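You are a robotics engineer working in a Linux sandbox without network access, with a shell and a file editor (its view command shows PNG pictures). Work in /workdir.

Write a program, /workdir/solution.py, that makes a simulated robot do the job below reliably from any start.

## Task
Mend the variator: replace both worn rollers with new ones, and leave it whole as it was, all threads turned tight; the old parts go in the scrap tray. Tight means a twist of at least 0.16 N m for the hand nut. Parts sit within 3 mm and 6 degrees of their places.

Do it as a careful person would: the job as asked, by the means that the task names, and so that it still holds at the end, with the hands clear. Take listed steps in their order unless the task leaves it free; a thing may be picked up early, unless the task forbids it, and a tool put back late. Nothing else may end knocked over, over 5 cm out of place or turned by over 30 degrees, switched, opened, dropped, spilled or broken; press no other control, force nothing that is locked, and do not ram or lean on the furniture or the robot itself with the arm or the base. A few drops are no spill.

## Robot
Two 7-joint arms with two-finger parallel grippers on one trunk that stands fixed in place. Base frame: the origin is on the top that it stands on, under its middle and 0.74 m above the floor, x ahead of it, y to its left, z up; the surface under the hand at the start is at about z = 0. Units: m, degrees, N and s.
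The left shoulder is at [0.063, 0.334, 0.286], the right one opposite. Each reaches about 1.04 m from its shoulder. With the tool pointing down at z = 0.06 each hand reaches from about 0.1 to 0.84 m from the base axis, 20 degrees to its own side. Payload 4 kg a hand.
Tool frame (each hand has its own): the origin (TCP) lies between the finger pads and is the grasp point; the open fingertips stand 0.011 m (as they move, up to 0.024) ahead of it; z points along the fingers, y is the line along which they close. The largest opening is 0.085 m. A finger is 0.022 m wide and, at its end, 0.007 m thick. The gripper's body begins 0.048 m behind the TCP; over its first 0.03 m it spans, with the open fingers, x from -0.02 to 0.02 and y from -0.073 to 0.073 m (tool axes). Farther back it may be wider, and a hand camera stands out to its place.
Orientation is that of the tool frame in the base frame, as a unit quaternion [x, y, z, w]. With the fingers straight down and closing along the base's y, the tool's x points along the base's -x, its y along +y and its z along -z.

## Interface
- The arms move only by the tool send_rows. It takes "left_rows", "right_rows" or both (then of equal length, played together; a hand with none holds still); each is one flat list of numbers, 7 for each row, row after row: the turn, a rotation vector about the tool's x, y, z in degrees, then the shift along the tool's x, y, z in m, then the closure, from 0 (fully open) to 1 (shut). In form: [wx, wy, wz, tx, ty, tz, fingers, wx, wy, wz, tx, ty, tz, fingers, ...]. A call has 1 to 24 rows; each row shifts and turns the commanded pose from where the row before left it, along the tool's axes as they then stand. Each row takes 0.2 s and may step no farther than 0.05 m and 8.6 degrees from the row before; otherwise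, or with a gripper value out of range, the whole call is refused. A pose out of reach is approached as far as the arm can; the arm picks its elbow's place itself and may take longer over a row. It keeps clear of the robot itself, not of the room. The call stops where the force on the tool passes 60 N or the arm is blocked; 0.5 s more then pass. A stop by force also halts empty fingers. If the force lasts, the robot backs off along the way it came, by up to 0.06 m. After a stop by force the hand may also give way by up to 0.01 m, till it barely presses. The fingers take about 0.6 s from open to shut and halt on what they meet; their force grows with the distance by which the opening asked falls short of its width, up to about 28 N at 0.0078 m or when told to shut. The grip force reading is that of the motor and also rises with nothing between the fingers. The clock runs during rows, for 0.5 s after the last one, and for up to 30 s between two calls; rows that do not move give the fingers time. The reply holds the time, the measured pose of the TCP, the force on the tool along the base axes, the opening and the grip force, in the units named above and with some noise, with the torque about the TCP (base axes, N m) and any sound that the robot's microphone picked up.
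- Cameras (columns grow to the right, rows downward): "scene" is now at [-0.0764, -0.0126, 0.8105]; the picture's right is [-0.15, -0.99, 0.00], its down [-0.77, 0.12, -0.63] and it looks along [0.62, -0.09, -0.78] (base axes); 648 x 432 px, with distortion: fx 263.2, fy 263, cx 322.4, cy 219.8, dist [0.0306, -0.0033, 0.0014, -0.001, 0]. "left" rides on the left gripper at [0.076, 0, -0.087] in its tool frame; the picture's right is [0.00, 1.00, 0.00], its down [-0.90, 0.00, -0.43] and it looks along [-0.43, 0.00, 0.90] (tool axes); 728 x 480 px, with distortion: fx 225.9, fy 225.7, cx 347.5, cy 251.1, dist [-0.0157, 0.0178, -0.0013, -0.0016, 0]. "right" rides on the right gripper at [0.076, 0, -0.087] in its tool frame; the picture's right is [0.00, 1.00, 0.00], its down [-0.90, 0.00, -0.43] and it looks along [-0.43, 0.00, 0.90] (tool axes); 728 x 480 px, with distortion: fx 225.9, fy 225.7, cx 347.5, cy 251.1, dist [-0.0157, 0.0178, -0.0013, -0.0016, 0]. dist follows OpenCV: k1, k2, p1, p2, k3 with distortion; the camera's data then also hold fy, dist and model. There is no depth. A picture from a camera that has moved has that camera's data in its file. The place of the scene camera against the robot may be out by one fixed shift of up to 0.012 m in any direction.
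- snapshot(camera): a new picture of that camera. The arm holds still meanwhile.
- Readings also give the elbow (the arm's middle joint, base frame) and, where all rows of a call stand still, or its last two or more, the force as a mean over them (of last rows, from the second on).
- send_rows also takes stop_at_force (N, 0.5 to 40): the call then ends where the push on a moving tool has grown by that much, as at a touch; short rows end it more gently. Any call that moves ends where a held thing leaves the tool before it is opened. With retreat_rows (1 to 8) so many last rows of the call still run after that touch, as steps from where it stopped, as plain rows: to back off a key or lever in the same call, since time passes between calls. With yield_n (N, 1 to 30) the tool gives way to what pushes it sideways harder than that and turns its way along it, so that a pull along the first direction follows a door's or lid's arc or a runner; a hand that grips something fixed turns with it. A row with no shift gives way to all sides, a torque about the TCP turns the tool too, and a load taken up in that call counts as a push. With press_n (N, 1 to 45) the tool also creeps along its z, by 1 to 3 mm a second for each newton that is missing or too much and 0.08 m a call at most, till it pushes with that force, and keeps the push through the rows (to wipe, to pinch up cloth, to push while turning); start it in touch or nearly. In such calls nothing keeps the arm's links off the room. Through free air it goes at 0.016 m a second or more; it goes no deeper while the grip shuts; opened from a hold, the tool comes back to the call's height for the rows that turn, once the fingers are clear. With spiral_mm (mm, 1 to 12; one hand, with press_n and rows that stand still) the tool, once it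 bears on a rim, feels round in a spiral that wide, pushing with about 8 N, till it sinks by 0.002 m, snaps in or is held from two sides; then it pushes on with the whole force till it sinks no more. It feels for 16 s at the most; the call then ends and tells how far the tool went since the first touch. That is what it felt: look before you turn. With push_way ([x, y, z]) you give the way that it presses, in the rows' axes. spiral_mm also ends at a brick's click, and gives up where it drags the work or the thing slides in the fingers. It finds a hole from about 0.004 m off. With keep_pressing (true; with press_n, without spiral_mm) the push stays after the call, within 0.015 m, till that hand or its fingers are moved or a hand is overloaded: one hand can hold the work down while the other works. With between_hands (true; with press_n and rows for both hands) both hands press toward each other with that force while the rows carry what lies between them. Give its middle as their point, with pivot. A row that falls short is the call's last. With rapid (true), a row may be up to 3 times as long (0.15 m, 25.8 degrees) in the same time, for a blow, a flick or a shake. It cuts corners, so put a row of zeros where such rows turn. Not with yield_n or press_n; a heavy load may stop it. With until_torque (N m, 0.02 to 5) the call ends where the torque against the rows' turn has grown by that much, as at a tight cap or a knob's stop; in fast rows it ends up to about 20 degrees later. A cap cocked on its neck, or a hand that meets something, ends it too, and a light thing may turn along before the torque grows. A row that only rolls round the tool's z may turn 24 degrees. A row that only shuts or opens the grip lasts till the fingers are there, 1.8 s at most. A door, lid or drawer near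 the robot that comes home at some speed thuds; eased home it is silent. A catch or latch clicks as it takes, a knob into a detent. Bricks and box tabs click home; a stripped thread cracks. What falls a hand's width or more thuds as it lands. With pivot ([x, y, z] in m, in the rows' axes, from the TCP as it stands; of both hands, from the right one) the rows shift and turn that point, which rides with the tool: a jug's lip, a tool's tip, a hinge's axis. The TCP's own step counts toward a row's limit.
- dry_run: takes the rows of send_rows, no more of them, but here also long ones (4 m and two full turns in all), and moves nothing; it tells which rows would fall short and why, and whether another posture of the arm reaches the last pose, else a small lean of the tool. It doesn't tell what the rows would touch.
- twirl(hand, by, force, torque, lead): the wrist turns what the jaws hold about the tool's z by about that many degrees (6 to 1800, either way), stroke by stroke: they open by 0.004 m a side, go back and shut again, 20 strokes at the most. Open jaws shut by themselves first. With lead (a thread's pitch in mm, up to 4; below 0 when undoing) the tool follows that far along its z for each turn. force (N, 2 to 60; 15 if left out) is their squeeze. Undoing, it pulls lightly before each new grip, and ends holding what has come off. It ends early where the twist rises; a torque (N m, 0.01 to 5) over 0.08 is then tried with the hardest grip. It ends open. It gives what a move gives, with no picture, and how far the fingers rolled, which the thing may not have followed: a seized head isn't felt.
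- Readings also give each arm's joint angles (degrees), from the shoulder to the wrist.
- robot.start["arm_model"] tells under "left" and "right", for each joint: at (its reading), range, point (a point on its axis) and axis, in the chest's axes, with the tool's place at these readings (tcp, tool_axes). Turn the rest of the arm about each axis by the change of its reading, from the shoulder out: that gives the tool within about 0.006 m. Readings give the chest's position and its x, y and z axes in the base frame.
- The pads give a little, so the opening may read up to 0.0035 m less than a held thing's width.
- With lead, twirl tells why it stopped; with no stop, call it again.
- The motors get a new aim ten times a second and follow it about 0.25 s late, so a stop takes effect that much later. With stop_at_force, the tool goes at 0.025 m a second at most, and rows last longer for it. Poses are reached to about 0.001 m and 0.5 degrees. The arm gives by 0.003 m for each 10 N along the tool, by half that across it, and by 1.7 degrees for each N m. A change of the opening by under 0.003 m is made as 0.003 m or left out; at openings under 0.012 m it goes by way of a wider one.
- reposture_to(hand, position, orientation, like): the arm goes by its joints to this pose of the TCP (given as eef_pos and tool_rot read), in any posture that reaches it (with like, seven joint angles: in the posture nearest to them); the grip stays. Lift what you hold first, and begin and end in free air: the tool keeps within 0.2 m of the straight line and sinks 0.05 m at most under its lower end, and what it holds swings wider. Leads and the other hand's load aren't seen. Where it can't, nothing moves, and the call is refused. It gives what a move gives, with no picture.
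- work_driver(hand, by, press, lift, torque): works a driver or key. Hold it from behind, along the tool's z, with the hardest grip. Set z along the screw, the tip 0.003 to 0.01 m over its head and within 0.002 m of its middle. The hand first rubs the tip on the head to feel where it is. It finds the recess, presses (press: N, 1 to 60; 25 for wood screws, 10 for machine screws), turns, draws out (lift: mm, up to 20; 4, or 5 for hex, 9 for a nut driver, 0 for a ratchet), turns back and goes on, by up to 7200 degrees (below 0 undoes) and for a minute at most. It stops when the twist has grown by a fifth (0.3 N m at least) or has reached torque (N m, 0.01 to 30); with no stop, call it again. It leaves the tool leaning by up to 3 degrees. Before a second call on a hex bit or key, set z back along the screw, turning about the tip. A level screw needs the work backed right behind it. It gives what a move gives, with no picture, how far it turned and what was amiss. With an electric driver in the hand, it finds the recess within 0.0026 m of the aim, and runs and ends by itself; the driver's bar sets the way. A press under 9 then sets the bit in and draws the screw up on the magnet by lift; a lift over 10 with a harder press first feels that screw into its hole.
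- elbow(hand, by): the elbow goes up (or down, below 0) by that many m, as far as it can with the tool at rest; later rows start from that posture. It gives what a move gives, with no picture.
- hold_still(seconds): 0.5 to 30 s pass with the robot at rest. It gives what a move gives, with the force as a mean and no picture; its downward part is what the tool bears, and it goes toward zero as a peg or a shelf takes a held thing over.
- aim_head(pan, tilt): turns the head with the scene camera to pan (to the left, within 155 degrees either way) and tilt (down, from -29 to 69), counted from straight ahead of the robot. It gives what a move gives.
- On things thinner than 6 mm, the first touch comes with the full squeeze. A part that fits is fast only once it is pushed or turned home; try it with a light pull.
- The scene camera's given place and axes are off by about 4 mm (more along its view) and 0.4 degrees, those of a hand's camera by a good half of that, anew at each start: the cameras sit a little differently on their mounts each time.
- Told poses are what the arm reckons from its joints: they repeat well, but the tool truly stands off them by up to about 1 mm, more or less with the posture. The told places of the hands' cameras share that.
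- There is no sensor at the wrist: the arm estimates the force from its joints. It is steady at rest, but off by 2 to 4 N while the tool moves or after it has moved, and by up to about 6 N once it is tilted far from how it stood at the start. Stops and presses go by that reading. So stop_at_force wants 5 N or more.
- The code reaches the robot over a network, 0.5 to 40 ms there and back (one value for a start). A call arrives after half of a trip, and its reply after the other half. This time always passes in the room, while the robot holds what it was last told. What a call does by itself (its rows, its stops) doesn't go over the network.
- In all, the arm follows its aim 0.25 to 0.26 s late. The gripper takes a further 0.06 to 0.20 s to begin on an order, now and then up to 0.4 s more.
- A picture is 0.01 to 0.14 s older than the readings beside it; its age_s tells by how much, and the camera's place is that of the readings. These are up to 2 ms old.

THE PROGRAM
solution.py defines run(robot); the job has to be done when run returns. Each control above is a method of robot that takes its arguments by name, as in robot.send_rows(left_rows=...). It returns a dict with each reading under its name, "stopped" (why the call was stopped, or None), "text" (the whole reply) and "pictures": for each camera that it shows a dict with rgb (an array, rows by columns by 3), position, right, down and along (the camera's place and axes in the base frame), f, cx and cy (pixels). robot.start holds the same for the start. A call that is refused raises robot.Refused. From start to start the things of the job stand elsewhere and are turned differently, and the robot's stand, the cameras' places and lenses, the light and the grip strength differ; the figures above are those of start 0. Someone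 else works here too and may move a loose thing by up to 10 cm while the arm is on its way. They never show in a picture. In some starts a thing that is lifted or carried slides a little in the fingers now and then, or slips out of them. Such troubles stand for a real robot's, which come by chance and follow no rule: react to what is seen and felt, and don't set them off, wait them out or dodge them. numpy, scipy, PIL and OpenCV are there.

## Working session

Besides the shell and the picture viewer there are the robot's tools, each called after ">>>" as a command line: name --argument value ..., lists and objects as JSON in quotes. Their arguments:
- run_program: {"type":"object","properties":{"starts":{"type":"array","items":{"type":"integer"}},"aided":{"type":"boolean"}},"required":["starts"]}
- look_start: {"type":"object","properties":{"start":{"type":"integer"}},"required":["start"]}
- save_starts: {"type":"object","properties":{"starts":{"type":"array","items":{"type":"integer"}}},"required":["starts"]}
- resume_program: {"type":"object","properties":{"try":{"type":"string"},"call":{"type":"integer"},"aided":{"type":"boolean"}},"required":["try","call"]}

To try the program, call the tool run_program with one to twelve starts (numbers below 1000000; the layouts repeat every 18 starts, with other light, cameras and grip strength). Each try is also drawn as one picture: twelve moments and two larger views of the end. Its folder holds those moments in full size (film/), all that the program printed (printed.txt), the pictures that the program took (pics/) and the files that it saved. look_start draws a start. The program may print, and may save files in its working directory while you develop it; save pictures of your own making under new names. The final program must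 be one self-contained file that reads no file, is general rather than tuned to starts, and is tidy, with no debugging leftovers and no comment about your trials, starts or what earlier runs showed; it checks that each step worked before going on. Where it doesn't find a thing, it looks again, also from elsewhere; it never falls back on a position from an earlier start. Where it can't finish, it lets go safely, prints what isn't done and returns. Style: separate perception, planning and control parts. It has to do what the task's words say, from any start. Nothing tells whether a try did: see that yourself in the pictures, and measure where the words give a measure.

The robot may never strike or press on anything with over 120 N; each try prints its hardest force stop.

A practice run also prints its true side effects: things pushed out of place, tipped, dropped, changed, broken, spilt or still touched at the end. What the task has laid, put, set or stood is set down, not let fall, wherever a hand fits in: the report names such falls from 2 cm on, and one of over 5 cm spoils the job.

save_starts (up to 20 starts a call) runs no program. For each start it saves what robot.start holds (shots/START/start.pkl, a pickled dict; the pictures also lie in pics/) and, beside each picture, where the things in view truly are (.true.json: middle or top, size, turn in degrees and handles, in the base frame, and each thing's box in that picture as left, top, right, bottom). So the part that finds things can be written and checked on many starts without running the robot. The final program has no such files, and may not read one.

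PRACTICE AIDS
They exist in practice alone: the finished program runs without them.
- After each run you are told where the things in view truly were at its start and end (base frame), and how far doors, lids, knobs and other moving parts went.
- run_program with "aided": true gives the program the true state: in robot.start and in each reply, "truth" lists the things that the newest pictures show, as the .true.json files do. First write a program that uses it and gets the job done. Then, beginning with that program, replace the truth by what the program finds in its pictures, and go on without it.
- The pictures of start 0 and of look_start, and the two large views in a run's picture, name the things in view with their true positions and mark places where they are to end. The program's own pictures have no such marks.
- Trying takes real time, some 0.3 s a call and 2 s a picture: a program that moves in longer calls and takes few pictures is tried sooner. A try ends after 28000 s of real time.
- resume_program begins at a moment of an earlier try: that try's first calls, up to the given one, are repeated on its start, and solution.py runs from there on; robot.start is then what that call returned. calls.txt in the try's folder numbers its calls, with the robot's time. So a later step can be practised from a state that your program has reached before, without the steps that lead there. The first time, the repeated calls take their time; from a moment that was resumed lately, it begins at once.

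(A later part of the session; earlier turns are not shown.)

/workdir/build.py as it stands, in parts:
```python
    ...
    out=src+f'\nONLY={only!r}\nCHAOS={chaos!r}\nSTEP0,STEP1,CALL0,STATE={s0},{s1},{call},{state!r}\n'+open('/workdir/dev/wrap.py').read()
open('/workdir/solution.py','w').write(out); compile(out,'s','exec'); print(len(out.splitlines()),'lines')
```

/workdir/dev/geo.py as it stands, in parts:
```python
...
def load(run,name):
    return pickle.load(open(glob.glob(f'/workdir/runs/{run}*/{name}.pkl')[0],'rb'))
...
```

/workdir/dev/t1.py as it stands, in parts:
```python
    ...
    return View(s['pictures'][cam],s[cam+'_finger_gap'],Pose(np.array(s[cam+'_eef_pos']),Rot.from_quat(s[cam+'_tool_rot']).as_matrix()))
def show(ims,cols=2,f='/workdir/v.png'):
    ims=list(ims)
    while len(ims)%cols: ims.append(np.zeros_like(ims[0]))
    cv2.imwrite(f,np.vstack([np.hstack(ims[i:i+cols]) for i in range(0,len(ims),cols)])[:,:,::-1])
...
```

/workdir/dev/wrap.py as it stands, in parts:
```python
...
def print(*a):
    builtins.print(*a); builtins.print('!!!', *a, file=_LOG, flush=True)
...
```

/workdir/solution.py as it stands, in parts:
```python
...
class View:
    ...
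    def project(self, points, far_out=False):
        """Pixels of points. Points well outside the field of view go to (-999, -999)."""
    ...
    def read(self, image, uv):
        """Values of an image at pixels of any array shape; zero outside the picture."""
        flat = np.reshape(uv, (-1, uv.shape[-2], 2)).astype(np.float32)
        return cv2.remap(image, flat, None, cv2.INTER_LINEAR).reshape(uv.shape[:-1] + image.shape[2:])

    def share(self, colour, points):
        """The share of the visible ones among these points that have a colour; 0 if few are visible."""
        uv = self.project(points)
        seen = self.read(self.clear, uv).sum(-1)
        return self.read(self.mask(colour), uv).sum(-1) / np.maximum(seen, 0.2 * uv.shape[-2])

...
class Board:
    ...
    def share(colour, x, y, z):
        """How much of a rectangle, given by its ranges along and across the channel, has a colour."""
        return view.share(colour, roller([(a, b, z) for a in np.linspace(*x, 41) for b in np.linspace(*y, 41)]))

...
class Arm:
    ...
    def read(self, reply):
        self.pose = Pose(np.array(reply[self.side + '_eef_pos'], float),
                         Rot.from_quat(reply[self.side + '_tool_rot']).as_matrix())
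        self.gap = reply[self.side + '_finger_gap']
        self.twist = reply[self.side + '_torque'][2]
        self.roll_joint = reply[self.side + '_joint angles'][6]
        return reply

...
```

>>> run_program --starts '[62,63,64,65,66,67,68,69,70,71,72,73]' --aided false

```text
start 62: the program ran to its end; ended at 433 s after 227 calls; force stops 0; side effects: none; picture: runs/039_start62/film.png
truly, at the start (base frame, m): fan pulley middle [0.52, -0.23, 0.053], turned 0.0 degrees; sliding pulley middle [0.52, -0.23, 0.089], turned 0.0 degrees; variator roller middle [0.708, -0.286, 0.02], turned -68.0 degrees; variator roller middle [0.726, -0.155, 0.02], turned 61.0 degrees; dust cover middle [0.52, -0.23, 0.116], turned 0.0 degrees; clamp washer middle [0.52, -0.23, 0.14], turned 0.0 degrees; hand nut middle [0.52, -0.23, 0.152], turned 0.0 degrees; scrap top [0.79, -0.08, 0.013], turned 0.0 degrees; variator leaflet middle [0.564, 0.125, 0.133], turned -1.0 degrees
truly, at the end (base frame, m): fan pulley middle [0.52, -0.229, 0.053], turned 0.0 degrees; sliding pulley middle [0.519, -0.229, 0.089], turned -2.0 degrees; variator roller middle [0.539, -0.196, 0.094], turned 59.0 degrees; dust cover middle [0.52, -0.229, 0.116], turned 0.0 degrees; clamp washer middle [0.52, -0.229, 0.14], turned 0.0 degrees; hand nut middle [0.52, -0.229, 0.152], turned 76.0 degrees; worn roller middle [0.807, -0.078, 0.025], turned 0.0 degrees; worn roller middle [0.777, -0.078, 0.024], turned 180.0 degrees; scrap top [0.79, -0.08, 0.013], turned 0.0 degrees; variator leaflet middle [0.564, 0.125, 0.133], turned -1.0 degrees; scrap tray middle [0.79, -0.08, 0.024], turned 0.0 degrees; variator board middle [0.52, -0.154, 0.011], turned 0.0 degrees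; variator stand middle [0.52, -0.229, 0.082], turned 0.0 degrees
The variator is mended.

start 63: the program ran to its end; ended at 553 s after 323 calls; force stops 0; side effects: none; picture: runs/039_start63/film.png
truly, at the start (base frame, m): fan pulley middle [0.52, -0.23, 0.053], turned 0.0 degrees; sliding pulley middle [0.52, -0.23, 0.089], turned 0.0 degrees; variator roller middle [0.719, -0.249, 0.02], turned 180.0 degrees; variator roller middle [0.714, -0.302, 0.02], turned 110.0 degrees; dust cover middle [0.52, -0.23, 0.116], turned 0.0 degrees; clamp washer middle [0.52, -0.23, 0.14], turned 0.0 degrees; hand nut middle [0.52, -0.23, 0.152], turned 0.0 degrees; scrap top [0.79, -0.08, 0.013], turned 0.0 degrees; variator leaflet middle [0.576, 0.137, 0.133], turned 4.0 degrees; variator board middle [0.52, -0.155, 0.011], turned 0.0 degrees; variator stand middle [0.52, -0.23, 0.082], turned 0.0 degrees
truly, at the end (base frame, m): fan pulley middle [0.52, -0.229, 0.053], turned 0.0 degrees; sliding pulley middle [0.52, -0.229, 0.089], turned -1.0 degrees; variator roller middle [0.499, -0.262, 0.094], turned -121.0 degrees; dust cover middle [0.52, -0.229, 0.116], turned 0.0 degrees; clamp washer middle [0.52, -0.229, 0.14], turned 173.0 degrees; hand nut middle [0.52, -0.229, 0.152], turned 78.0 degrees; worn roller middle [0.816, -0.078, 0.025], turned 0.0 degrees; worn roller middle [0.777, -0.078, 0.024], turned 180.0 degrees; scrap top [0.79, -0.079, 0.013], turned 0.0 degrees; variator leaflet middle [0.576, 0.137, 0.133], turned 4.0 degrees; scrap tray middle [0.79, -0.079, 0.024], turned 0.0 degrees; variator board middle [0.52, -0.154, 0.011], turned 0.0 degrees; variator stand middle [0.52, -0.229, 0.082], turned 0.0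 degrees
Trying again: the washer slipped out of the fingers.
Trying again: the new roller slipped out of the fingers.
Trying again: the new roller slipped out of the fingers.
Trying again: the dust cover slipped out of the fingers.
The variator is mended.

start 64: the program ran to its end; ended at 475 s after 263 calls; force stops 0; side effects: none; picture: runs/039_start64/film.png
truly, at the start (base frame, m): fan pulley middle [0.52, -0.23, 0.053], turned 0.0 degrees; sliding pulley middle [0.52, -0.23, 0.089], turned 0.0 degrees; variator roller middle [0.623, -0.229, 0.02], turned -160.0 degrees; variator roller middle [0.685, -0.175, 0.02], turned -143.0 degrees; dust cover middle [0.52, -0.23, 0.116], turned 0.0 degrees; clamp washer middle [0.52, -0.23, 0.14], turned 0.0 degrees; hand nut middle [0.52, -0.23, 0.152], turned 0.0 degrees; scrap top [0.79, -0.08, 0.013], turned 0.0 degrees; variator leaflet middle [0.514, 0.163, 0.133], turned 12.0 degrees; variator stand middle [0.52, -0.23, 0.082], turned 0.0 degrees
truly, at the end (base frame, m): fan pulley middle [0.519, -0.229, 0.053], turned 0.0 degrees; sliding pulley middle [0.519, -0.229, 0.089], turned -1.0 degrees; variator roller middle [0.5, -0.261, 0.094], turned -121.0 degrees; variator roller middle [0.538, -0.197, 0.094], turned -121.0 degrees; dust cover middle [0.519, -0.229, 0.116], turned 0.0 degrees; clamp washer middle [0.519, -0.229, 0.14], turned -1.0 degrees; hand nut middle [0.519, -0.229, 0.152], turned 77.0 degrees; worn roller middle [0.811, -0.079, 0.025], turned 0.0 degrees; worn roller middle [0.779, -0.079, 0.024], turned -180.0 degrees; scrap top [0.789, -0.079, 0.013], turned 0.0 degrees; scrap tray middle [0.789, -0.079, 0.024], turned 0.0 degrees; variator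 leaflet middle [0.514, 0.163, 0.133], turned 12.0 degrees; variator board middle [0.519, -0.154, 0.011], turned 0.0 degrees; variator stand middle [0.519, -0.229, 0.082], turned 0.0 degrees
The variator is mended.

start 65: the program ran to its end; ended at 460 s after 253 calls; force stops 0; side effects: none; picture: runs/039_start65/film.png
truly, at the start (base frame, m): fan pulley middle [0.52, -0.23, 0.053], turned 0.0 degrees; sliding pulley middle [0.52, -0.23, 0.089], turned 0.0 degrees; variator roller middle [0.633, -0.354, 0.009], turned 0.0 degrees; variator roller middle [0.726, -0.316, 0.02], turned 42.0 degrees; dust cover middle [0.52, -0.23, 0.116], turned 0.0 degrees; clamp washer middle [0.52, -0.23, 0.14], turned 0.0 degrees; hand nut middle [0.52, -0.23, 0.152], turned 0.0 degrees; scrap top [0.79, -0.08, 0.013], turned 0.0 degrees; variator leaflet middle [0.518, 0.148, 0.133], turned 0.0 degrees; variator board middle [0.52, -0.155, 0.011], turned 0.0 degrees
truly, at the end (base frame, m): fan pulley middle [0.52, -0.23, 0.053], turned 0.0 degrees; sliding pulley middle [0.519, -0.231, 0.089], turned 1.0 degrees; variator roller middle [0.538, -0.197, 0.093], turned 61.0 degrees; dust cover middle [0.519, -0.23, 0.116], turned 0.0 degrees; clamp washer middle [0.519, -0.23, 0.14], turned 9.0 degrees; hand nut middle [0.52, -0.23, 0.152], turned 78.0 degrees; worn roller middle [0.809, -0.081, 0.025], turned 0.0 degrees; worn roller middle [0.777, -0.082, 0.024], turned 180.0 degrees; scrap top [0.79, -0.081, 0.013], turned 0.0 degrees; scrap tray middle [0.79, -0.081, 0.024], turned 0.0 degrees; variator leaflet middle [0.518, 0.148, 0.133], turned 0.0 degrees; variator board middle [0.52, -0.155, 0.011], turned 0.0 degrees; variator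 stand middle [0.52, -0.23, 0.082], turned 0.0 degrees
The variator is mended.

start 66: the program ran to its end; ended at 507 s after 279 calls; force stops 0; side effects: none; picture: runs/039_start66/film.png
truly, at the start (base frame, m): fan pulley middle [0.52, -0.23, 0.053], turned 0.0 degrees; sliding pulley middle [0.52, -0.23, 0.089], turned 0.0 degrees; variator roller middle [0.676, -0.138, 0.021], turned -62.0 degrees; variator roller middle [0.631, -0.346, 0.009], turned -169.0 degrees; dust cover middle [0.52, -0.23, 0.116], turned 0.0 degrees; clamp washer middle [0.52, -0.23, 0.14], turned 0.0 degrees; hand nut middle [0.52, -0.23, 0.152], turned 0.0 degrees; scrap top [0.79, -0.08, 0.013], turned 0.0 degrees; variator leaflet middle [0.586, 0.151, 0.133], turned 2.0 degrees; variator board middle [0.52, -0.155, 0.011], turned 0.0 degrees; variator stand middle [0.52, -0.23, 0.082], turned 0.0 degrees
truly, at the end (base frame, m): fan pulley middle [0.521, -0.23, 0.053], turned 0.0 degrees; sliding pulley middle [0.521, -0.229, 0.089], turned -3.0 degrees; variator roller middle [0.542, -0.198, 0.094], turned -123.0 degrees; dust cover middle [0.521, -0.23, 0.116], turned 0.0 degrees; clamp washer middle [0.521, -0.229, 0.14], turned -7.0 degrees; hand nut middle [0.521, -0.23, 0.152], turned 98.0 degrees; worn roller middle [0.813, -0.098, 0.025], turned 1.0 degrees; worn roller middle [0.78, -0.079, 0.025], turned -180.0 degrees; scrap top [0.791, -0.08, 0.013], turned 0.0 degrees; scrap tray middle [0.791, -0.08, 0.024], turned 0.0 degrees; variator board middle [0.521, -0.155, 0.011], turned 0.0 degrees; variator stand middle [0.521, -0.23, 0.082], turned 0.0 degrees; variator leaflet middle [0.586, 0.151, 0.133], turned 2.0 degrees
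Trying again: the fingers did not get hold of the hand nut.
Trying again: the hand nut slipped out of the fingers.
The variator is mended.

start 67: the program ran to its end; ended at 496 s after 280 calls; force stops 0; side effects: none; picture: runs/039_start67/film.png
truly, at the start (base frame, m): fan pulley middle [0.47, -0.23, 0.053], turned 0.0 degrees; sliding pulley middle [0.47, -0.23, 0.089], turned 0.0 degrees; variator roller middle [0.595, -0.308, 0.02], turned -159.0 degrees; variator roller middle [0.358, -0.154, 0.02], turned 132.0 degrees; dust cover middle [0.47, -0.23, 0.116], turned 0.0 degrees; clamp washer middle [0.47, -0.23, 0.14], turned 0.0 degrees; hand nut middle [0.47, -0.23, 0.152], turned 0.0 degrees; scrap top [0.74, -0.08, 0.013], turned 0.0 degrees; variator leaflet middle [0.487, 0.147, 0.133], turned 4.0 degrees
truly, at the end (base frame, m): fan pulley middle [0.47, -0.229, 0.053], turned 0.0 degrees; sliding pulley middle [0.471, -0.229, 0.089], turned 1.0 degrees; variator roller middle [0.452, -0.261, 0.093], turned -119.0 degrees; variator roller middle [0.489, -0.195, 0.094], turned -119.0 degrees; dust cover middle [0.47, -0.229, 0.116], turned 0.0 degrees; clamp washer middle [0.47, -0.229, 0.14], turned 0.0 degrees; hand nut middle [0.471, -0.229, 0.152], turned 71.0 degrees; worn roller middle [0.714, -0.078, 0.025], turned 0.0 degrees; worn roller middle [0.752, -0.078, 0.025], turned 180.0 degrees; scrap top [0.74, -0.079, 0.013], turned 0.0 degrees; scrap tray middle [0.74, -0.079, 0.024], turned 0.0 degrees; variator board middle [0.47, -0.154, 0.011], turned 0.0 degrees; variator stand middle [0.471, -0.229, 0.082], turned 0.0 degrees; variator leaflet middle [0.487, 0.147, 0.133], turned 4.0 degrees
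Trying again: the hand nut slipped out of the fingers.
The variator is mended.

start 68: the program ran to its end; ended at 432 s after 226 calls; force stops 0; side effects: none; picture: runs/039_start68/film.png
truly, at the start (base frame, m): fan pulley middle [0.52, -0.23, 0.053], turned 0.0 degrees; sliding pulley middle [0.52, -0.23, 0.089], turned 0.0 degrees; variator roller middle [0.709, -0.259, 0.02], turned 4.0 degrees; variator roller middle [0.721, -0.16, 0.02], turned -106.0 degrees; dust cover middle [0.52, -0.23, 0.116], turned 0.0 degrees; clamp washer middle [0.52, -0.23, 0.14], turned 0.0 degrees; hand nut middle [0.52, -0.23, 0.152], turned 0.0 degrees; scrap top [0.79, -0.08, 0.013], turned 0.0 degrees; variator leaflet middle [0.544, 0.14, 0.133], turned 1.0 degrees
truly, at the end (base frame, m): fan pulley middle [0.52, -0.23, 0.053], turned 2.0 degrees; sliding pulley middle [0.52, -0.23, 0.089], turned 2.0 degrees; variator roller middle [0.502, -0.264, 0.093], turned -117.0 degrees; dust cover middle [0.521, -0.23, 0.116], turned 0.0 degrees; clamp washer middle [0.521, -0.23, 0.14], turned 1.0 degrees; hand nut middle [0.52, -0.23, 0.152], turned 78.0 degrees; worn roller middle [0.819, -0.098, 0.025], turned 1.0 degrees; worn roller middle [0.786, -0.08, 0.025], turned -179.0 degrees; scrap top [0.79, -0.08, 0.013], turned 0.0 degrees; variator leaflet middle [0.544, 0.14, 0.133], turned 1.0 degrees; scrap tray middle [0.79, -0.08, 0.024], turned 0.0 degrees; variator board middle [0.52, -0.155, 0.011], turned 0.0 degrees; variator stand middle [0.52, -0.23, 0.082], turned 0.0 degrees
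The variator is mended.

start 69: the program ran to its end; ended at 472 s after 257 calls; force stops 0; side effects: none; picture: runs/039_start69/film.png
truly, at the start (base frame, m): fan pulley middle [0.52, -0.23, 0.053], turned 0.0 degrees; sliding pulley middle [0.52, -0.23, 0.089], turned 0.0 degrees; variator roller middle [0.721, -0.29, 0.02], turned -97.0 degrees; variator roller middle [0.718, -0.226, 0.02], turned -180.0 degrees; dust cover middle [0.52, -0.23, 0.116], turned 0.0 degrees; clamp washer middle [0.52, -0.23, 0.14], turned 0.0 degrees; hand nut middle [0.52, -0.23, 0.152], turned 0.0 degrees; scrap top [0.79, -0.08, 0.013], turned 0.0 degrees; variator leaflet middle [0.516, 0.131, 0.133], turned 0.0 degrees; variator board middle [0.52, -0.155, 0.011], turned 0.0 degrees; variator stand middle [0.52, -0.23, 0.082], turned 0.0 degrees
truly, at the end (base frame, m): fan pulley middle [0.52, -0.229, 0.053], turned 0.0 degrees; sliding pulley middle [0.52, -0.229, 0.089], turned 0.0 degrees; variator roller middle [0.501, -0.263, 0.093], turned -120.0 degrees; dust cover middle [0.52, -0.229, 0.116], turned 0.0 degrees; clamp washer middle [0.52, -0.229, 0.14], turned -1.0 degrees; hand nut middle [0.52, -0.229, 0.152], turned 25.0 degrees; worn roller middle [0.801, -0.079, 0.025], turned 1.0 degrees; worn roller middle [0.76, -0.079, 0.025], turned -179.0 degrees; scrap top [0.79, -0.079, 0.013], turned 0.0 degrees; scrap tray middle [0.79, -0.079, 0.024], turned 0.0 degrees; variator board middle [0.52, -0.154, 0.011], turned 0.0 degrees; variator leaflet middle [0.516, 0.131, 0.133], turned 0.0 degrees; variator stand middle [0.52, -0.229, 0.082], turned 0.0 degrees
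Trying again: the dust cover slipped out of the fingers.
The variator is mended.

start 70: the program ran to its end; ended at 422 s after 226 calls; force stops 0; side effects: none; picture: runs/039_start70/film.png
truly, at the start (base frame, m): fan pulley middle [0.52, -0.23, 0.053], turned 0.0 degrees; sliding pulley middle [0.52, -0.23, 0.089], turned 0.0 degrees; variator roller middle [0.65, -0.139, 0.02], turned -60.0 degrees; variator roller middle [0.671, -0.236, 0.02], turned -92.0 degrees; dust cover middle [0.52, -0.23, 0.116], turned 0.0 degrees; clamp washer middle [0.52, -0.23, 0.14], turned 0.0 degrees; hand nut middle [0.52, -0.23, 0.152], turned 0.0 degrees; scrap top [0.79, -0.08, 0.013], turned 0.0 degrees; variator leaflet middle [0.589, 0.163, 0.133], turned 10.0 degrees; variator stand middle [0.52, -0.23, 0.082], turned 0.0 degrees
truly, at the end (base frame, m): fan pulley middle [0.519, -0.23, 0.053], turned 0.0 degrees; sliding pulley middle [0.518, -0.229, 0.089], turned 0.0 degrees; variator roller middle [0.537, -0.197, 0.094], turned 60.0 degrees; variator roller middle [0.499, -0.262, 0.094], turned -121.0 degrees; dust cover middle [0.519, -0.23, 0.116], turned 0.0 degrees; clamp washer middle [0.519, -0.229, 0.14], turned -8.0 degrees; hand nut middle [0.519, -0.23, 0.152], turned 76.0 degrees; worn roller middle [0.815, -0.079, 0.025], turned 0.0 degrees; worn roller middle [0.778, -0.079, 0.024], turned 180.0 degrees; scrap top [0.789, -0.08, 0.013], turned 0.0 degrees; variator leaflet middle [0.589, 0.163, 0.133], turned 10.0 degrees; scrap tray middle [0.789, -0.08, 0.024], turned 0.0 degrees; variator board middle [0.519, -0.155, 0.011], turned 0.0 degrees; variator stand middle [0.519, -0.23, 0.082], turned 0.0 degrees
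The variator is mended.

start 71: the program ran to its end; ended at 489 s after 271 calls; force stops 0; side effects: none; picture: runs/039_start71/film.png
truly, at the start (base frame, m): fan pulley middle [0.52, -0.23, 0.053], turned 0.0 degrees; sliding pulley middle [0.52, -0.23, 0.089], turned 0.0 degrees; variator roller middle [0.679, -0.307, 0.02], turned -95.0 degrees; variator roller middle [0.704, -0.23, 0.02], turned -99.0 degrees; dust cover middle [0.52, -0.23, 0.116], turned 0.0 degrees; clamp washer middle [0.52, -0.23, 0.14], turned 0.0 degrees; hand nut middle [0.52, -0.23, 0.152], turned 0.0 degrees; scrap top [0.79, -0.08, 0.013], turned 0.0 degrees; variator stand middle [0.52, -0.23, 0.082], turned 0.0 degrees; variator leaflet middle [0.497, 0.158, 0.133], turned 10.0 degrees
truly, at the end (base frame, m): fan pulley middle [0.52, -0.23, 0.053], turned 0.0 degrees; sliding pulley middle [0.521, -0.23, 0.089], turned -1.0 degrees; variator roller middle [0.541, -0.197, 0.094], turned -122.0 degrees; variator roller middle [0.501, -0.263, 0.094], turned -121.0 degrees; dust cover middle [0.521, -0.23, 0.116], turned 0.0 degrees; clamp washer middle [0.52, -0.23, 0.14], turned 0.0 degrees; hand nut middle [0.52, -0.23, 0.152], turned 65.0 degrees; worn roller middle [0.814, -0.08, 0.025], turned 0.0 degrees; worn roller middle [0.778, -0.08, 0.024], turned -180.0 degrees; scrap top [0.79, -0.08, 0.013], turned 0.0 degrees; variator board middle [0.52, -0.155, 0.011], turned 0.0 degrees; variator leaflet middle [0.497, 0.158, 0.133], turned 10.0 degrees; variator stand middle [0.52, -0.23, 0.082], turned 0.0 degrees; scrap tray middle [0.79, -0.08, 0.024], turned 0.0 degrees
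Trying again: the fingers did not get hold of the hand nut.
The variator is mended.

start 72: the program ran to its end; ended at 453 s after 239 calls; force stops 0; side effects: none; picture: runs/039_start72/film.png
truly, at the start (base frame, m): fan pulley middle [0.52, -0.23, 0.053], turned 0.0 degrees; sliding pulley middle [0.52, -0.23, 0.089], turned 0.0 degrees; variator roller middle [0.691, -0.253, 0.02], turned 44.0 degrees; variator roller middle [0.614, -0.189, 0.02], turned -89.0 degrees; dust cover middle [0.52, -0.23, 0.116], turned 0.0 degrees; clamp washer middle [0.52, -0.23, 0.14], turned 0.0 degrees; hand nut middle [0.52, -0.23, 0.152], turned 0.0 degrees; scrap top [0.79, -0.08, 0.013], turned 0.0 degrees; variator stand middle [0.52, -0.23, 0.082], turned 0.0 degrees; variator leaflet middle [0.563, 0.157, 0.133], turned -9.0 degrees
truly, at the end (base frame, m): fan pulley middle [0.52, -0.23, 0.053], turned 0.0 degrees; sliding pulley middle [0.52, -0.23, 0.089], turned 1.0 degrees; variator roller middle [0.501, -0.264, 0.094], turned -118.0 degrees; dust cover middle [0.52, -0.23, 0.116], turned -1.0 degrees; clamp washer middle [0.52, -0.23, 0.14], turned 0.0 degrees; hand nut middle [0.52, -0.23, 0.152], turned 78.0 degrees; worn roller middle [0.806, -0.081, 0.025], turned 0.0 degrees; worn roller middle [0.777, -0.082, 0.024], turned -180.0 degrees; scrap top [0.79, -0.08, 0.013], turned 0.0 degrees; variator leaflet middle [0.563, 0.157, 0.133], turned -9.0 degrees; scrap tray middle [0.79, -0.08, 0.024], turned 0.0 degrees; variator board middle [0.52, -0.155, 0.011], turned 0.0 degrees; variator stand middle [0.52, -0.23, 0.082], turned 0.0 degrees
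Trying again: the fingers did not get hold of the new roller.
The variator is mended.

start 73: the program ran to its end; ended at 512 s after 291 calls; force stops 0; side effects: none; picture: runs/039_start73/film.png
truly, at the start (base frame, m): fan pulley middle [0.52, -0.23, 0.053], turned 0.0 degrees; sliding pulley middle [0.52, -0.23, 0.089], turned 0.0 degrees; variator roller middle [0.444, -0.349, 0.009], turned -33.0 degrees; variator roller middle [0.698, -0.306, 0.021], turned -115.0 degrees; dust cover middle [0.52, -0.23, 0.116], turned 0.0 degrees; clamp washer middle [0.52, -0.23, 0.14], turned 0.0 degrees; hand nut middle [0.52, -0.23, 0.152], turned 0.0 degrees; scrap top [0.79, -0.08, 0.013], turned 0.0 degrees; variator leaflet middle [0.607, 0.155, 0.133], turned 1.0 degrees; variator board middle [0.52, -0.155, 0.011], turned 0.0 degrees; variator stand middle [0.52, -0.23, 0.082], turned 0.0 degrees
truly, at the end (base frame, m): fan pulley middle [0.52, -0.23, 0.053], turned 0.0 degrees; sliding pulley middle [0.521, -0.23, 0.089], turned 2.0 degrees; variator roller middle [0.503, -0.264, 0.094], turned 62.0 degrees; variator roller middle [0.539, -0.196, 0.093], turned -119.0 degrees; dust cover middle [0.52, -0.23, 0.116], turned 0.0 degrees; clamp washer middle [0.52, -0.23, 0.14], turned 0.0 degrees; hand nut middle [0.52, -0.23, 0.152], turned 73.0 degrees; worn roller middle [0.818, -0.081, 0.025], turned 1.0 degrees; worn roller middle [0.779, -0.081, 0.024], turned -180.0 degrees; scrap top [0.79, -0.08, 0.013], turned 0.0 degrees; variator leaflet middle [0.607, 0.155, 0.133], turned 1.0 degrees; scrap tray middle [0.79, -0.08, 0.024], turned 0.0 degrees; variator board middle [0.52, -0.155, 0.011], turned 0.0 degrees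; variator stand middle [0.52, -0.23, 0.082], turned 0.0 degrees
The variator is mended.
```

View /workdir/runs/039_start63/film.png

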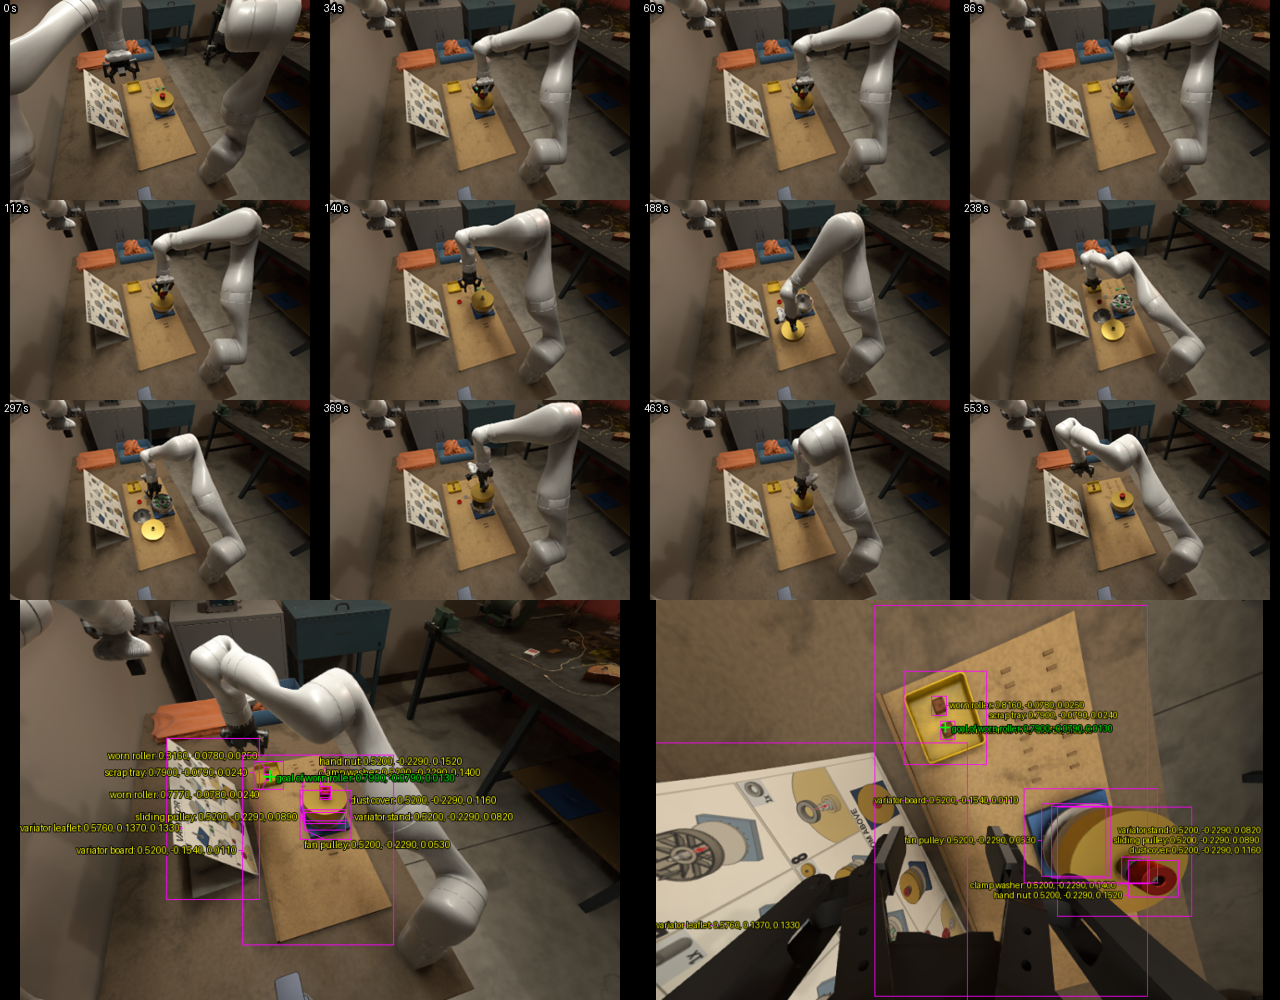

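```bash
cd /workdir; ls runs/039_start63; ls runs/039_start63/pics | head -8; ls runs/039_start63/pics | wc -l; cat runs/039_start63/printed.txt; head -30 runs/039_start63/calls.txt; cat runs/039_start63/pics/$(ls runs/039_start63/pics | grep json | sed -n 5p); cat dev/lastopen.py
```

```text
calls.txt
film
film.png
pics
printed.txt
solution.py
000_left.json
000_left.png
000_right.json
000_right.png
000_scene.json
000_scene.png
004_right.json
004_right.png
114
Trying again: the washer slipped out of the fingers.
Trying again: the new roller slipped out of the fingers.
Trying again: the new roller slipped out of the fingers.
Trying again: the dust cover slipped out of the fingers.
The variator is mended.
1 2.7 s send_rows
2 14.7 s reposture_to
3 14.7 s snapshot
4 17.4 s send_rows
5 17.4 s snapshot
6 20.1 s send_rows
7 20.1 s snapshot
8 22.9 s send_rows
9 22.9 s snapshot
10 25.0 s send_rows
11 25.0 s snapshot
12 25.8 s send_rows
13 26.7 s send_rows
14 28.2 s send_rows
15 34.2 s send_rows
16 40.2 s send_rows
17 40.9 s send_rows
18 46.9 s send_rows
19 52.9 s send_rows
20 53.6 s send_rows
21 59.7 s send_rows
22 66.2 s send_rows
23 67.0 s send_rows
24 73.0 s send_rows
25 79.3 s send_rows
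26 80.0 s send_rows
27 86.0 s send_rows
28 91.8 s send_rows
29 92.5 s send_rows
30 98.3 s send_rows
{"position": [0.6242, -0.2612, 0.3676], "right": [0.1716, -0.9851, 0.0002], "down": [-0.8897, -0.1549, 0.4297], "along": [-0.4232, -0.0738, -0.903], "f": 225.9, "cx": 347.5, "cy": 251.1, "fy": 225.7, "dist": [-0.0157, 0.0178, -0.0013, -0.0016, 0], "model": "radial", "age_s": 0.025}exec(open('/workdir/dev/t1.py').read())
import re
ims=[]
for d in sorted(glob.glob(f'/workdir/runs/{sys.argv[1]}_start*'),key=lambda d:int(d.split('start')[-1])):
    run=d.split('/')[-1]; v=views(run); ks=calls(run,r'^\s+channels'); k=ks[-1]; s=state(run,7)
    im=draw(v[k],[],3,at(s.bench.centre,0.09),(170,170)); ims.append(label(im,run))
show(ims,4)
```

```bash
cd /workdir; cat > dev/finalopen.py <<'EOF'
import sys,glob,json,numpy as np,cv2
from PIL import Image
src=open('/workdir/solution.py').read(); ns={}; exec(compile(src,'s','exec'),ns)
tiles=[]
for d in sorted(glob.glob(f'/workdir/runs/{sys.argv[1]}_start*'),key=lambda d:int(d.split('start')[-1])):
    n=int(d.split('start')[-1]); C=np.array([0.47 if n%18 in (5,13) else 0.52,-0.23,0.095]); last=None
    for f in sorted(glob.glob(d+'/pics/*_right.json')):
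        j=json.load(open(f)); p=np.array(j['position'])
        if np.hypot(*(p-C)[:2])>0.03 or p[2]>0.33: continue
        j['rgb']=np.array(Image.open(f[:-5]+'.png').convert('RGB')); v=ns['View'](j)
        ring=C+ns['revolve']((0.0385,0.005),count=120)
        if v.share('green',ring)>0.1: last=(f,v)
    f,v=last; u,w=v.project(C[None])[0].astype(int)
    t=cv2.resize(v.rgb[max(w-95,0):w+95,u-95:u+95],(320,320),interpolation=cv2.INTER_CUBIC)
    cv2.putText(t,f"{n} pic {f.split('/')[-1][:3]}",(4,16),0,0.55,(255,255,0),2); tiles.append(t)
while len(tiles)%4: tiles.append(np.zeros_like(tiles[0]))
Image.fromarray(np.vstack([np.hstack(tiles[i:i+4]) for i in range(0,len(tiles),4)])).save('/workdir/v.png')
EOF
python dev/finalopen.py 039
```

```text
(no output)
```

View /workdir/v.png

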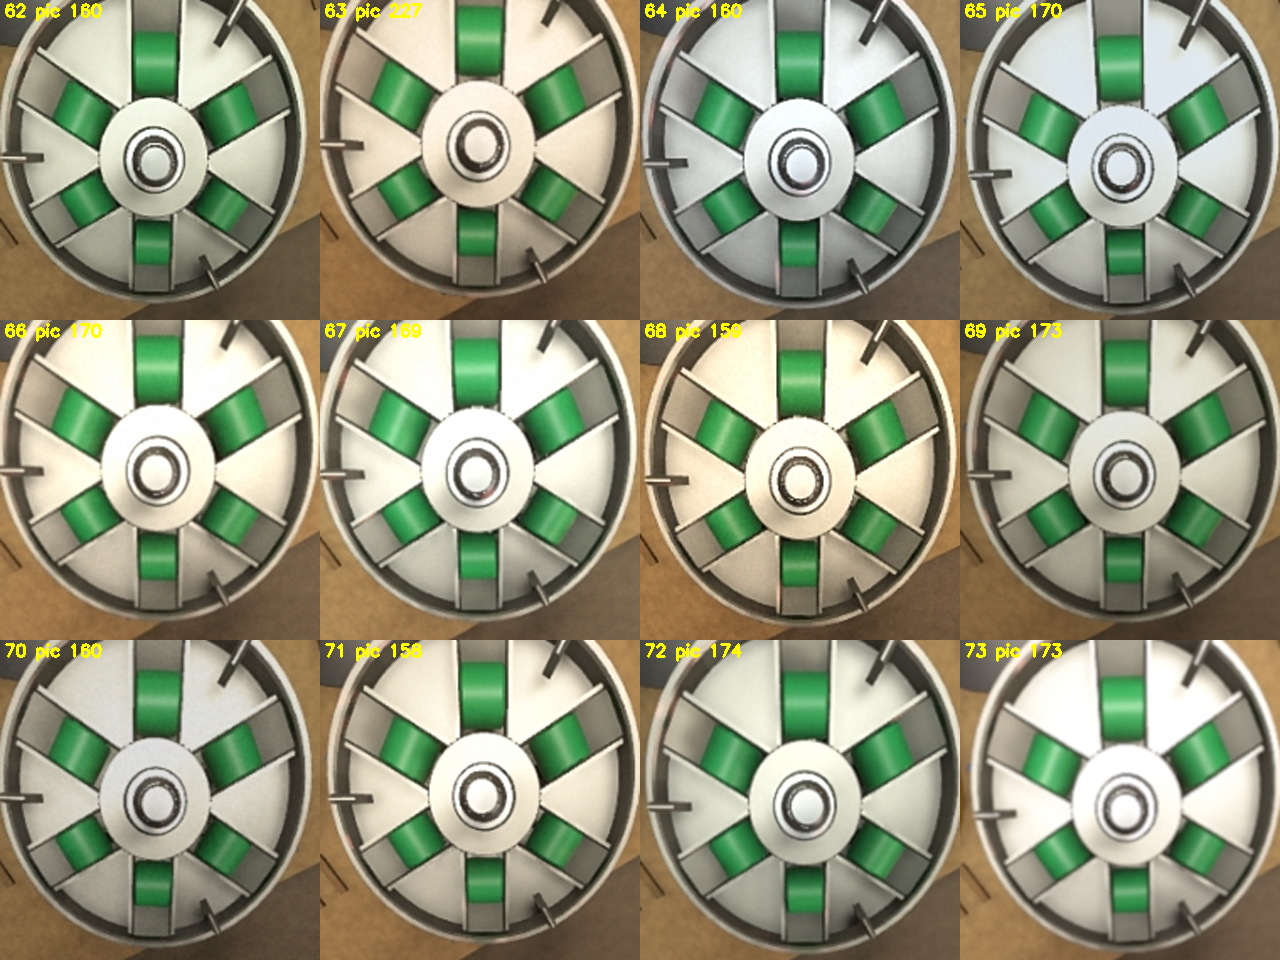

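```bash
cd /workdir; cat > dev/finalplate.py <<'EOF'
import sys,glob,json,numpy as np,cv2
from PIL import Image
src=open('/workdir/solution.py').read(); ns={}; exec(compile(src,'s','exec'),ns)
tiles=[]
for d in sorted(glob.glob(f'/workdir/runs/{sys.argv[1]}_start*'),key=lambda d:int(d.split('start')[-1])):
    n=int(d.split('start')[-1]); C=np.array([0.47 if n%18 in (5,13) else 0.52,-0.23,0.11]); hits=[]
    for f in sorted(glob.glob(d+'/pics/*_right.json')):
        j=json.load(open(f)); p=np.array(j['position'])
        if abs(np.hypot(*(p-C)[:2])-0.076)>0.008 or abs(p[2]-0.292)>0.004: continue
        j['rgb']=np.array(Image.open(f[:-5]+'.png').convert('RGB')); v=ns['View'](j)
        ring=C+ns['revolve']((0.04,0.0),count=120)
        if v.share('yellow',ring)<0.2 and v.share('green',ring)<0.05: hits.append((f,v))
    for f,v in (hits[0],hits[-1]):
        u,w=v.project(C[None])[0].astype(int)
        t=cv2.resize(v.rgb[max(w-85,0):w+85,u-85:u+85],(230,230),interpolation=cv2.INTER_CUBIC)
        t=(255*(t/255.)**0.7).astype(np.uint8)
        cv2.putText(t,f"{n} pic {f.split('/')[-1][:3]}",(4,16),0,0.5,(255,255,0),2); tiles.append(t)
while len(tiles)%6: tiles.append(np.zeros_like(tiles[0]))
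Image.fromarray(np.vstack([np.hstack(tiles[i:i+6]) for i in range(0,len(tiles),6)])).save('/workdir/v.png')
EOF
python dev/finalplate.py 039
python - <<'EOF'
import glob,numpy as np,cv2
from PIL import Image
fs=sorted(glob.glob('/workdir/runs/039_start63/pics/*_right.png'))
print([f.split('/')[-1][:3] for f in fs])
sel=[f for f in fs if 40<int(f.split('/')[-1][:3])<75][:5]+[f for f in fs if 250<int(f.split('/')[-1][:3])<285][-4:]
t=[]
for f in sel:
    im=np.array(Image.open(f).convert('RGB'))[90:400,150:570].copy(); cv2.putText(im,f.split('/')[-1][:3],(4,20),0,0.7,(255,255,0),2); t.append(im)
while len(t)%3: t.append(np.zeros_like(t[0]))
Image.fromarray(np.vstack([np.hstack(t[i:i+3]) for i in range(0,len(t),3)])).save('/workdir/v1.png')
EOF
```

```text
['000', '004', '006', '009', '011', '013', '059', '070', '072', '075', '077', '079', '082', '084', '086', '097', '107', '118', '129', '137', '144', '151', '159', '161', '163', '166', '174', '176', '185', '187', '189', '195', '202', '204', '214', '220', '227', '229', '235', '241', '243', '252', '254', '256', '258', '264', '270', '272', '277', '284', '286', '291', '361', '363', '365']
```

View /workdir/v.png

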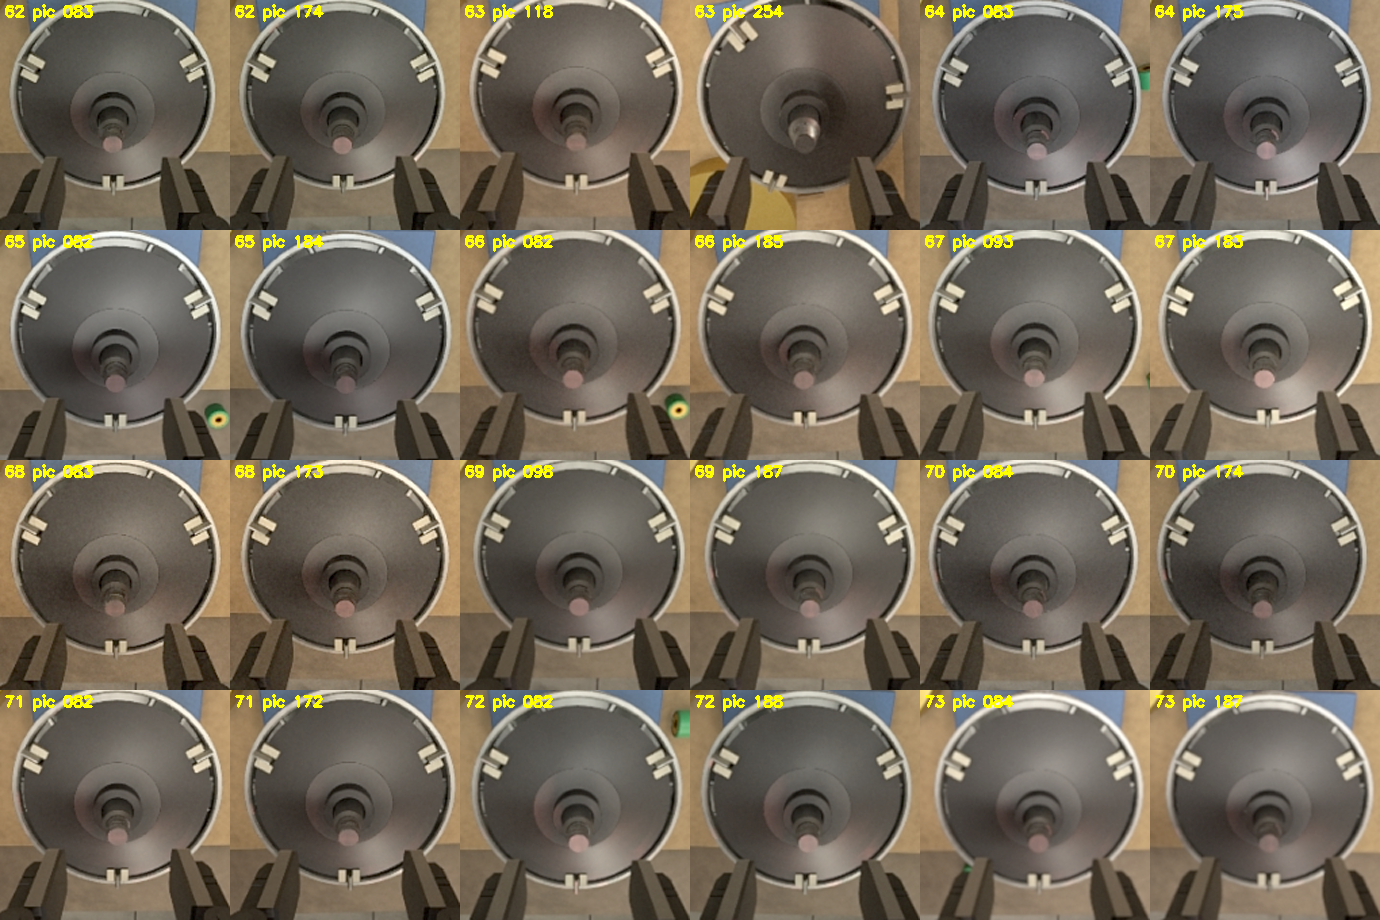

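View /workdir/v1.png

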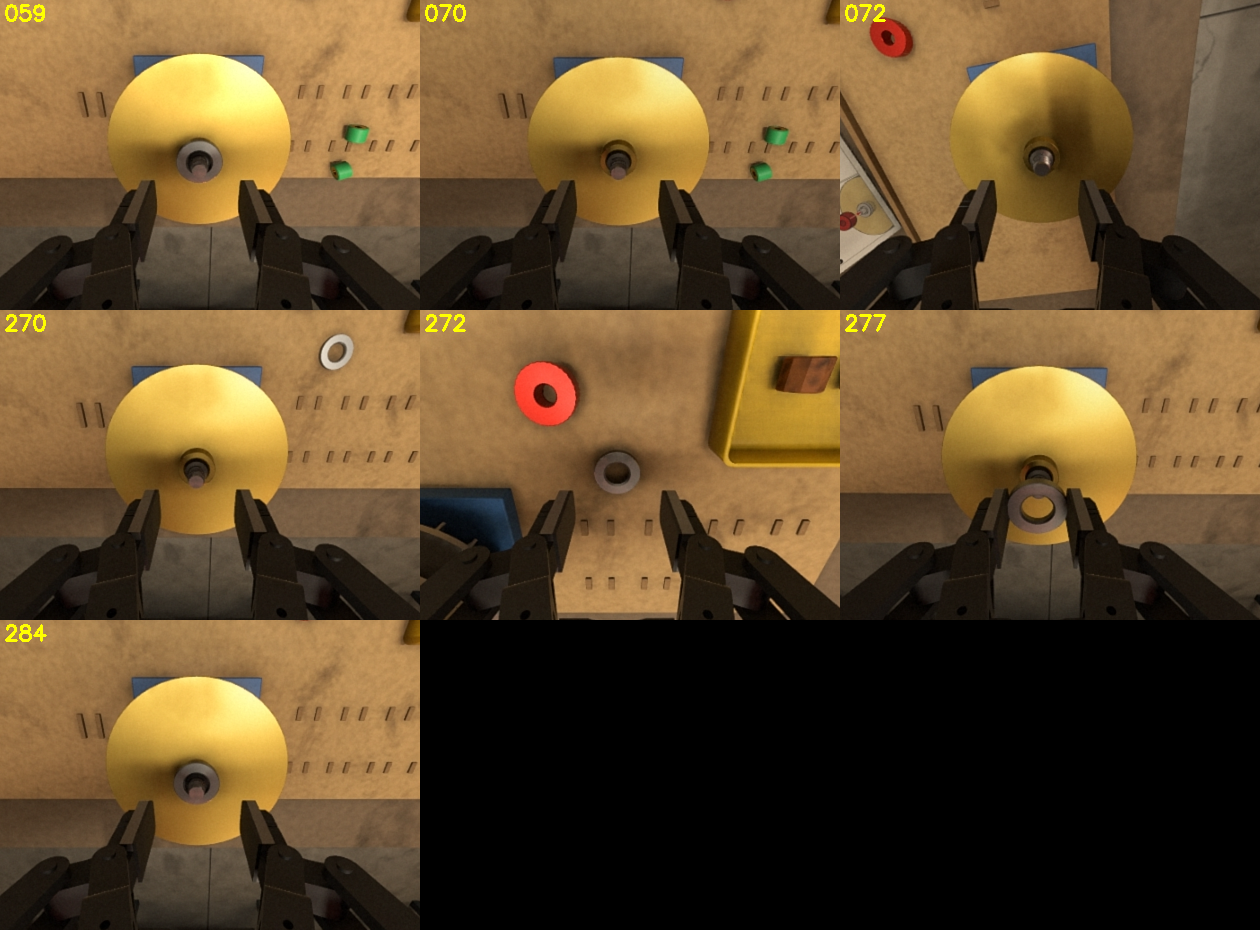

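```bash
cd /workdir; cat > dev/finalwasher.py <<'EOF'
import sys,glob,json,numpy as np,cv2
from PIL import Image
src=open('/workdir/solution.py').read(); ns={}; exec(compile(src,'s','exec'),ns)
tiles=[]
for d in sorted(glob.glob(f'/workdir/runs/{sys.argv[1]}_start*'),key=lambda d:int(d.split('start')[-1])):
    n=int(d.split('start')[-1]); C=np.array([0.47 if n%18 in (5,13) else 0.52,-0.23,0.143]); hits=[]
    for f in sorted(glob.glob(d+'/pics/*_right.json')):
        j=json.load(open(f)); p=np.array(j['position'])
        if abs(np.hypot(*(p-C)[:2])-0.076)>0.008 or abs(p[2]-0.292)>0.004: continue
        j['rgb']=np.array(Image.open(f[:-5]+'.png').convert('RGB')); v=ns['View'](j)
        if v.share('yellow',C+ns['revolve']((0.04,-0.015),count=120))>0.5 and v.share('yellow',C+ns['revolve']((0.0135,0),count=120))<0.25 and v.share('red',C+ns['revolve']((0.0135,0.01),count=120))<0.2: hits.append((f,v))
    for f,v in (hits[0],hits[-1]):
        u,w=v.project(C[None])[0].astype(int)
        t=cv2.resize(v.rgb[max(w-35,0):w+35,u-35:u+35],(210,210),interpolation=cv2.INTER_CUBIC)
        cv2.putText(t,f"{n} pic {f.split('/')[-1][:3]}",(4,16),0,0.5,(0,0,255),2); tiles.append(t)
while len(tiles)%6: tiles.append(np.zeros_like(tiles[0]))
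Image.fromarray(np.vstack([np.hstack(tiles[i:i+6]) for i in range(0,len(tiles),6)])).save('/workdir/v.png')
EOF
python dev/finalwasher.py 039; python - <<'EOF'
import json,glob
f=sorted(glob.glob('/workdir/shots/*/pics/*.true.json')+glob.glob('/workdir/shots/*/*.true.json'))
for g in f[:6]:
    t=json.load(open(g)); t=t.get('things',t) if isinstance(t,dict) else t
    for x in t:
        if 'washer' in x['name']: print(g,x)
EOF
```

```text
/workdir/shots/0/pics/000_left.true.json {'name': 'clamp washer', 'centre': [0.52, -0.23, 0.14], 'size': [0.034, 0.034, 0.006], 'yaw': 0.0, 'tilt': 0, 'foot_top_z': [0.137, 0.143], 'box': [201, 232, 221, 251]}
/workdir/shots/0/pics/000_right.true.json {'name': 'clamp washer', 'centre': [0.52, -0.23, 0.14], 'size': [0.034, 0.034, 0.006], 'yaw': 0.0, 'tilt': 0, 'foot_top_z': [0.137, 0.143], 'box': [383, 294, 402, 305]}
/workdir/shots/0/pics/000_scene.true.json {'name': 'clamp washer', 'centre': [0.52, -0.23, 0.14], 'size': [0.034, 0.034, 0.006], 'yaw': 0.0, 'tilt': 0, 'foot_top_z': [0.137, 0.143]}
/workdir/shots/1/pics/000_left.true.json {'name': 'clamp washer', 'centre': [0.52, -0.23, 0.14], 'size': [0.034, 0.034, 0.006], 'yaw': 0.0, 'tilt': 0, 'foot_top_z': [0.136, 0.143], 'box': [160, 232, 181, 251]}
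/workdir/shots/1/pics/000_right.true.json {'name': 'clamp washer', 'centre': [0.52, -0.23, 0.14], 'size': [0.034, 0.034, 0.006], 'yaw': 0.0, 'tilt': 0, 'foot_top_z': [0.136, 0.143], 'box': [473, 240, 491, 257]}
/workdir/shots/1/pics/000_scene.true.json {'name': 'clamp washer', 'centre': [0.52, -0.23, 0.14], 'size': [0.034, 0.034, 0.006], 'yaw': 0.0, 'tilt': 0, 'foot_top_z': [0.136, 0.143]}Traceback (most recent call last):
  File "/workdir/dev/finalwasher.py", line 12, in <module>
    for f,v in (hits[0],hits[-1]):
                ~~~~^^^
IndexError: list index out of range
```

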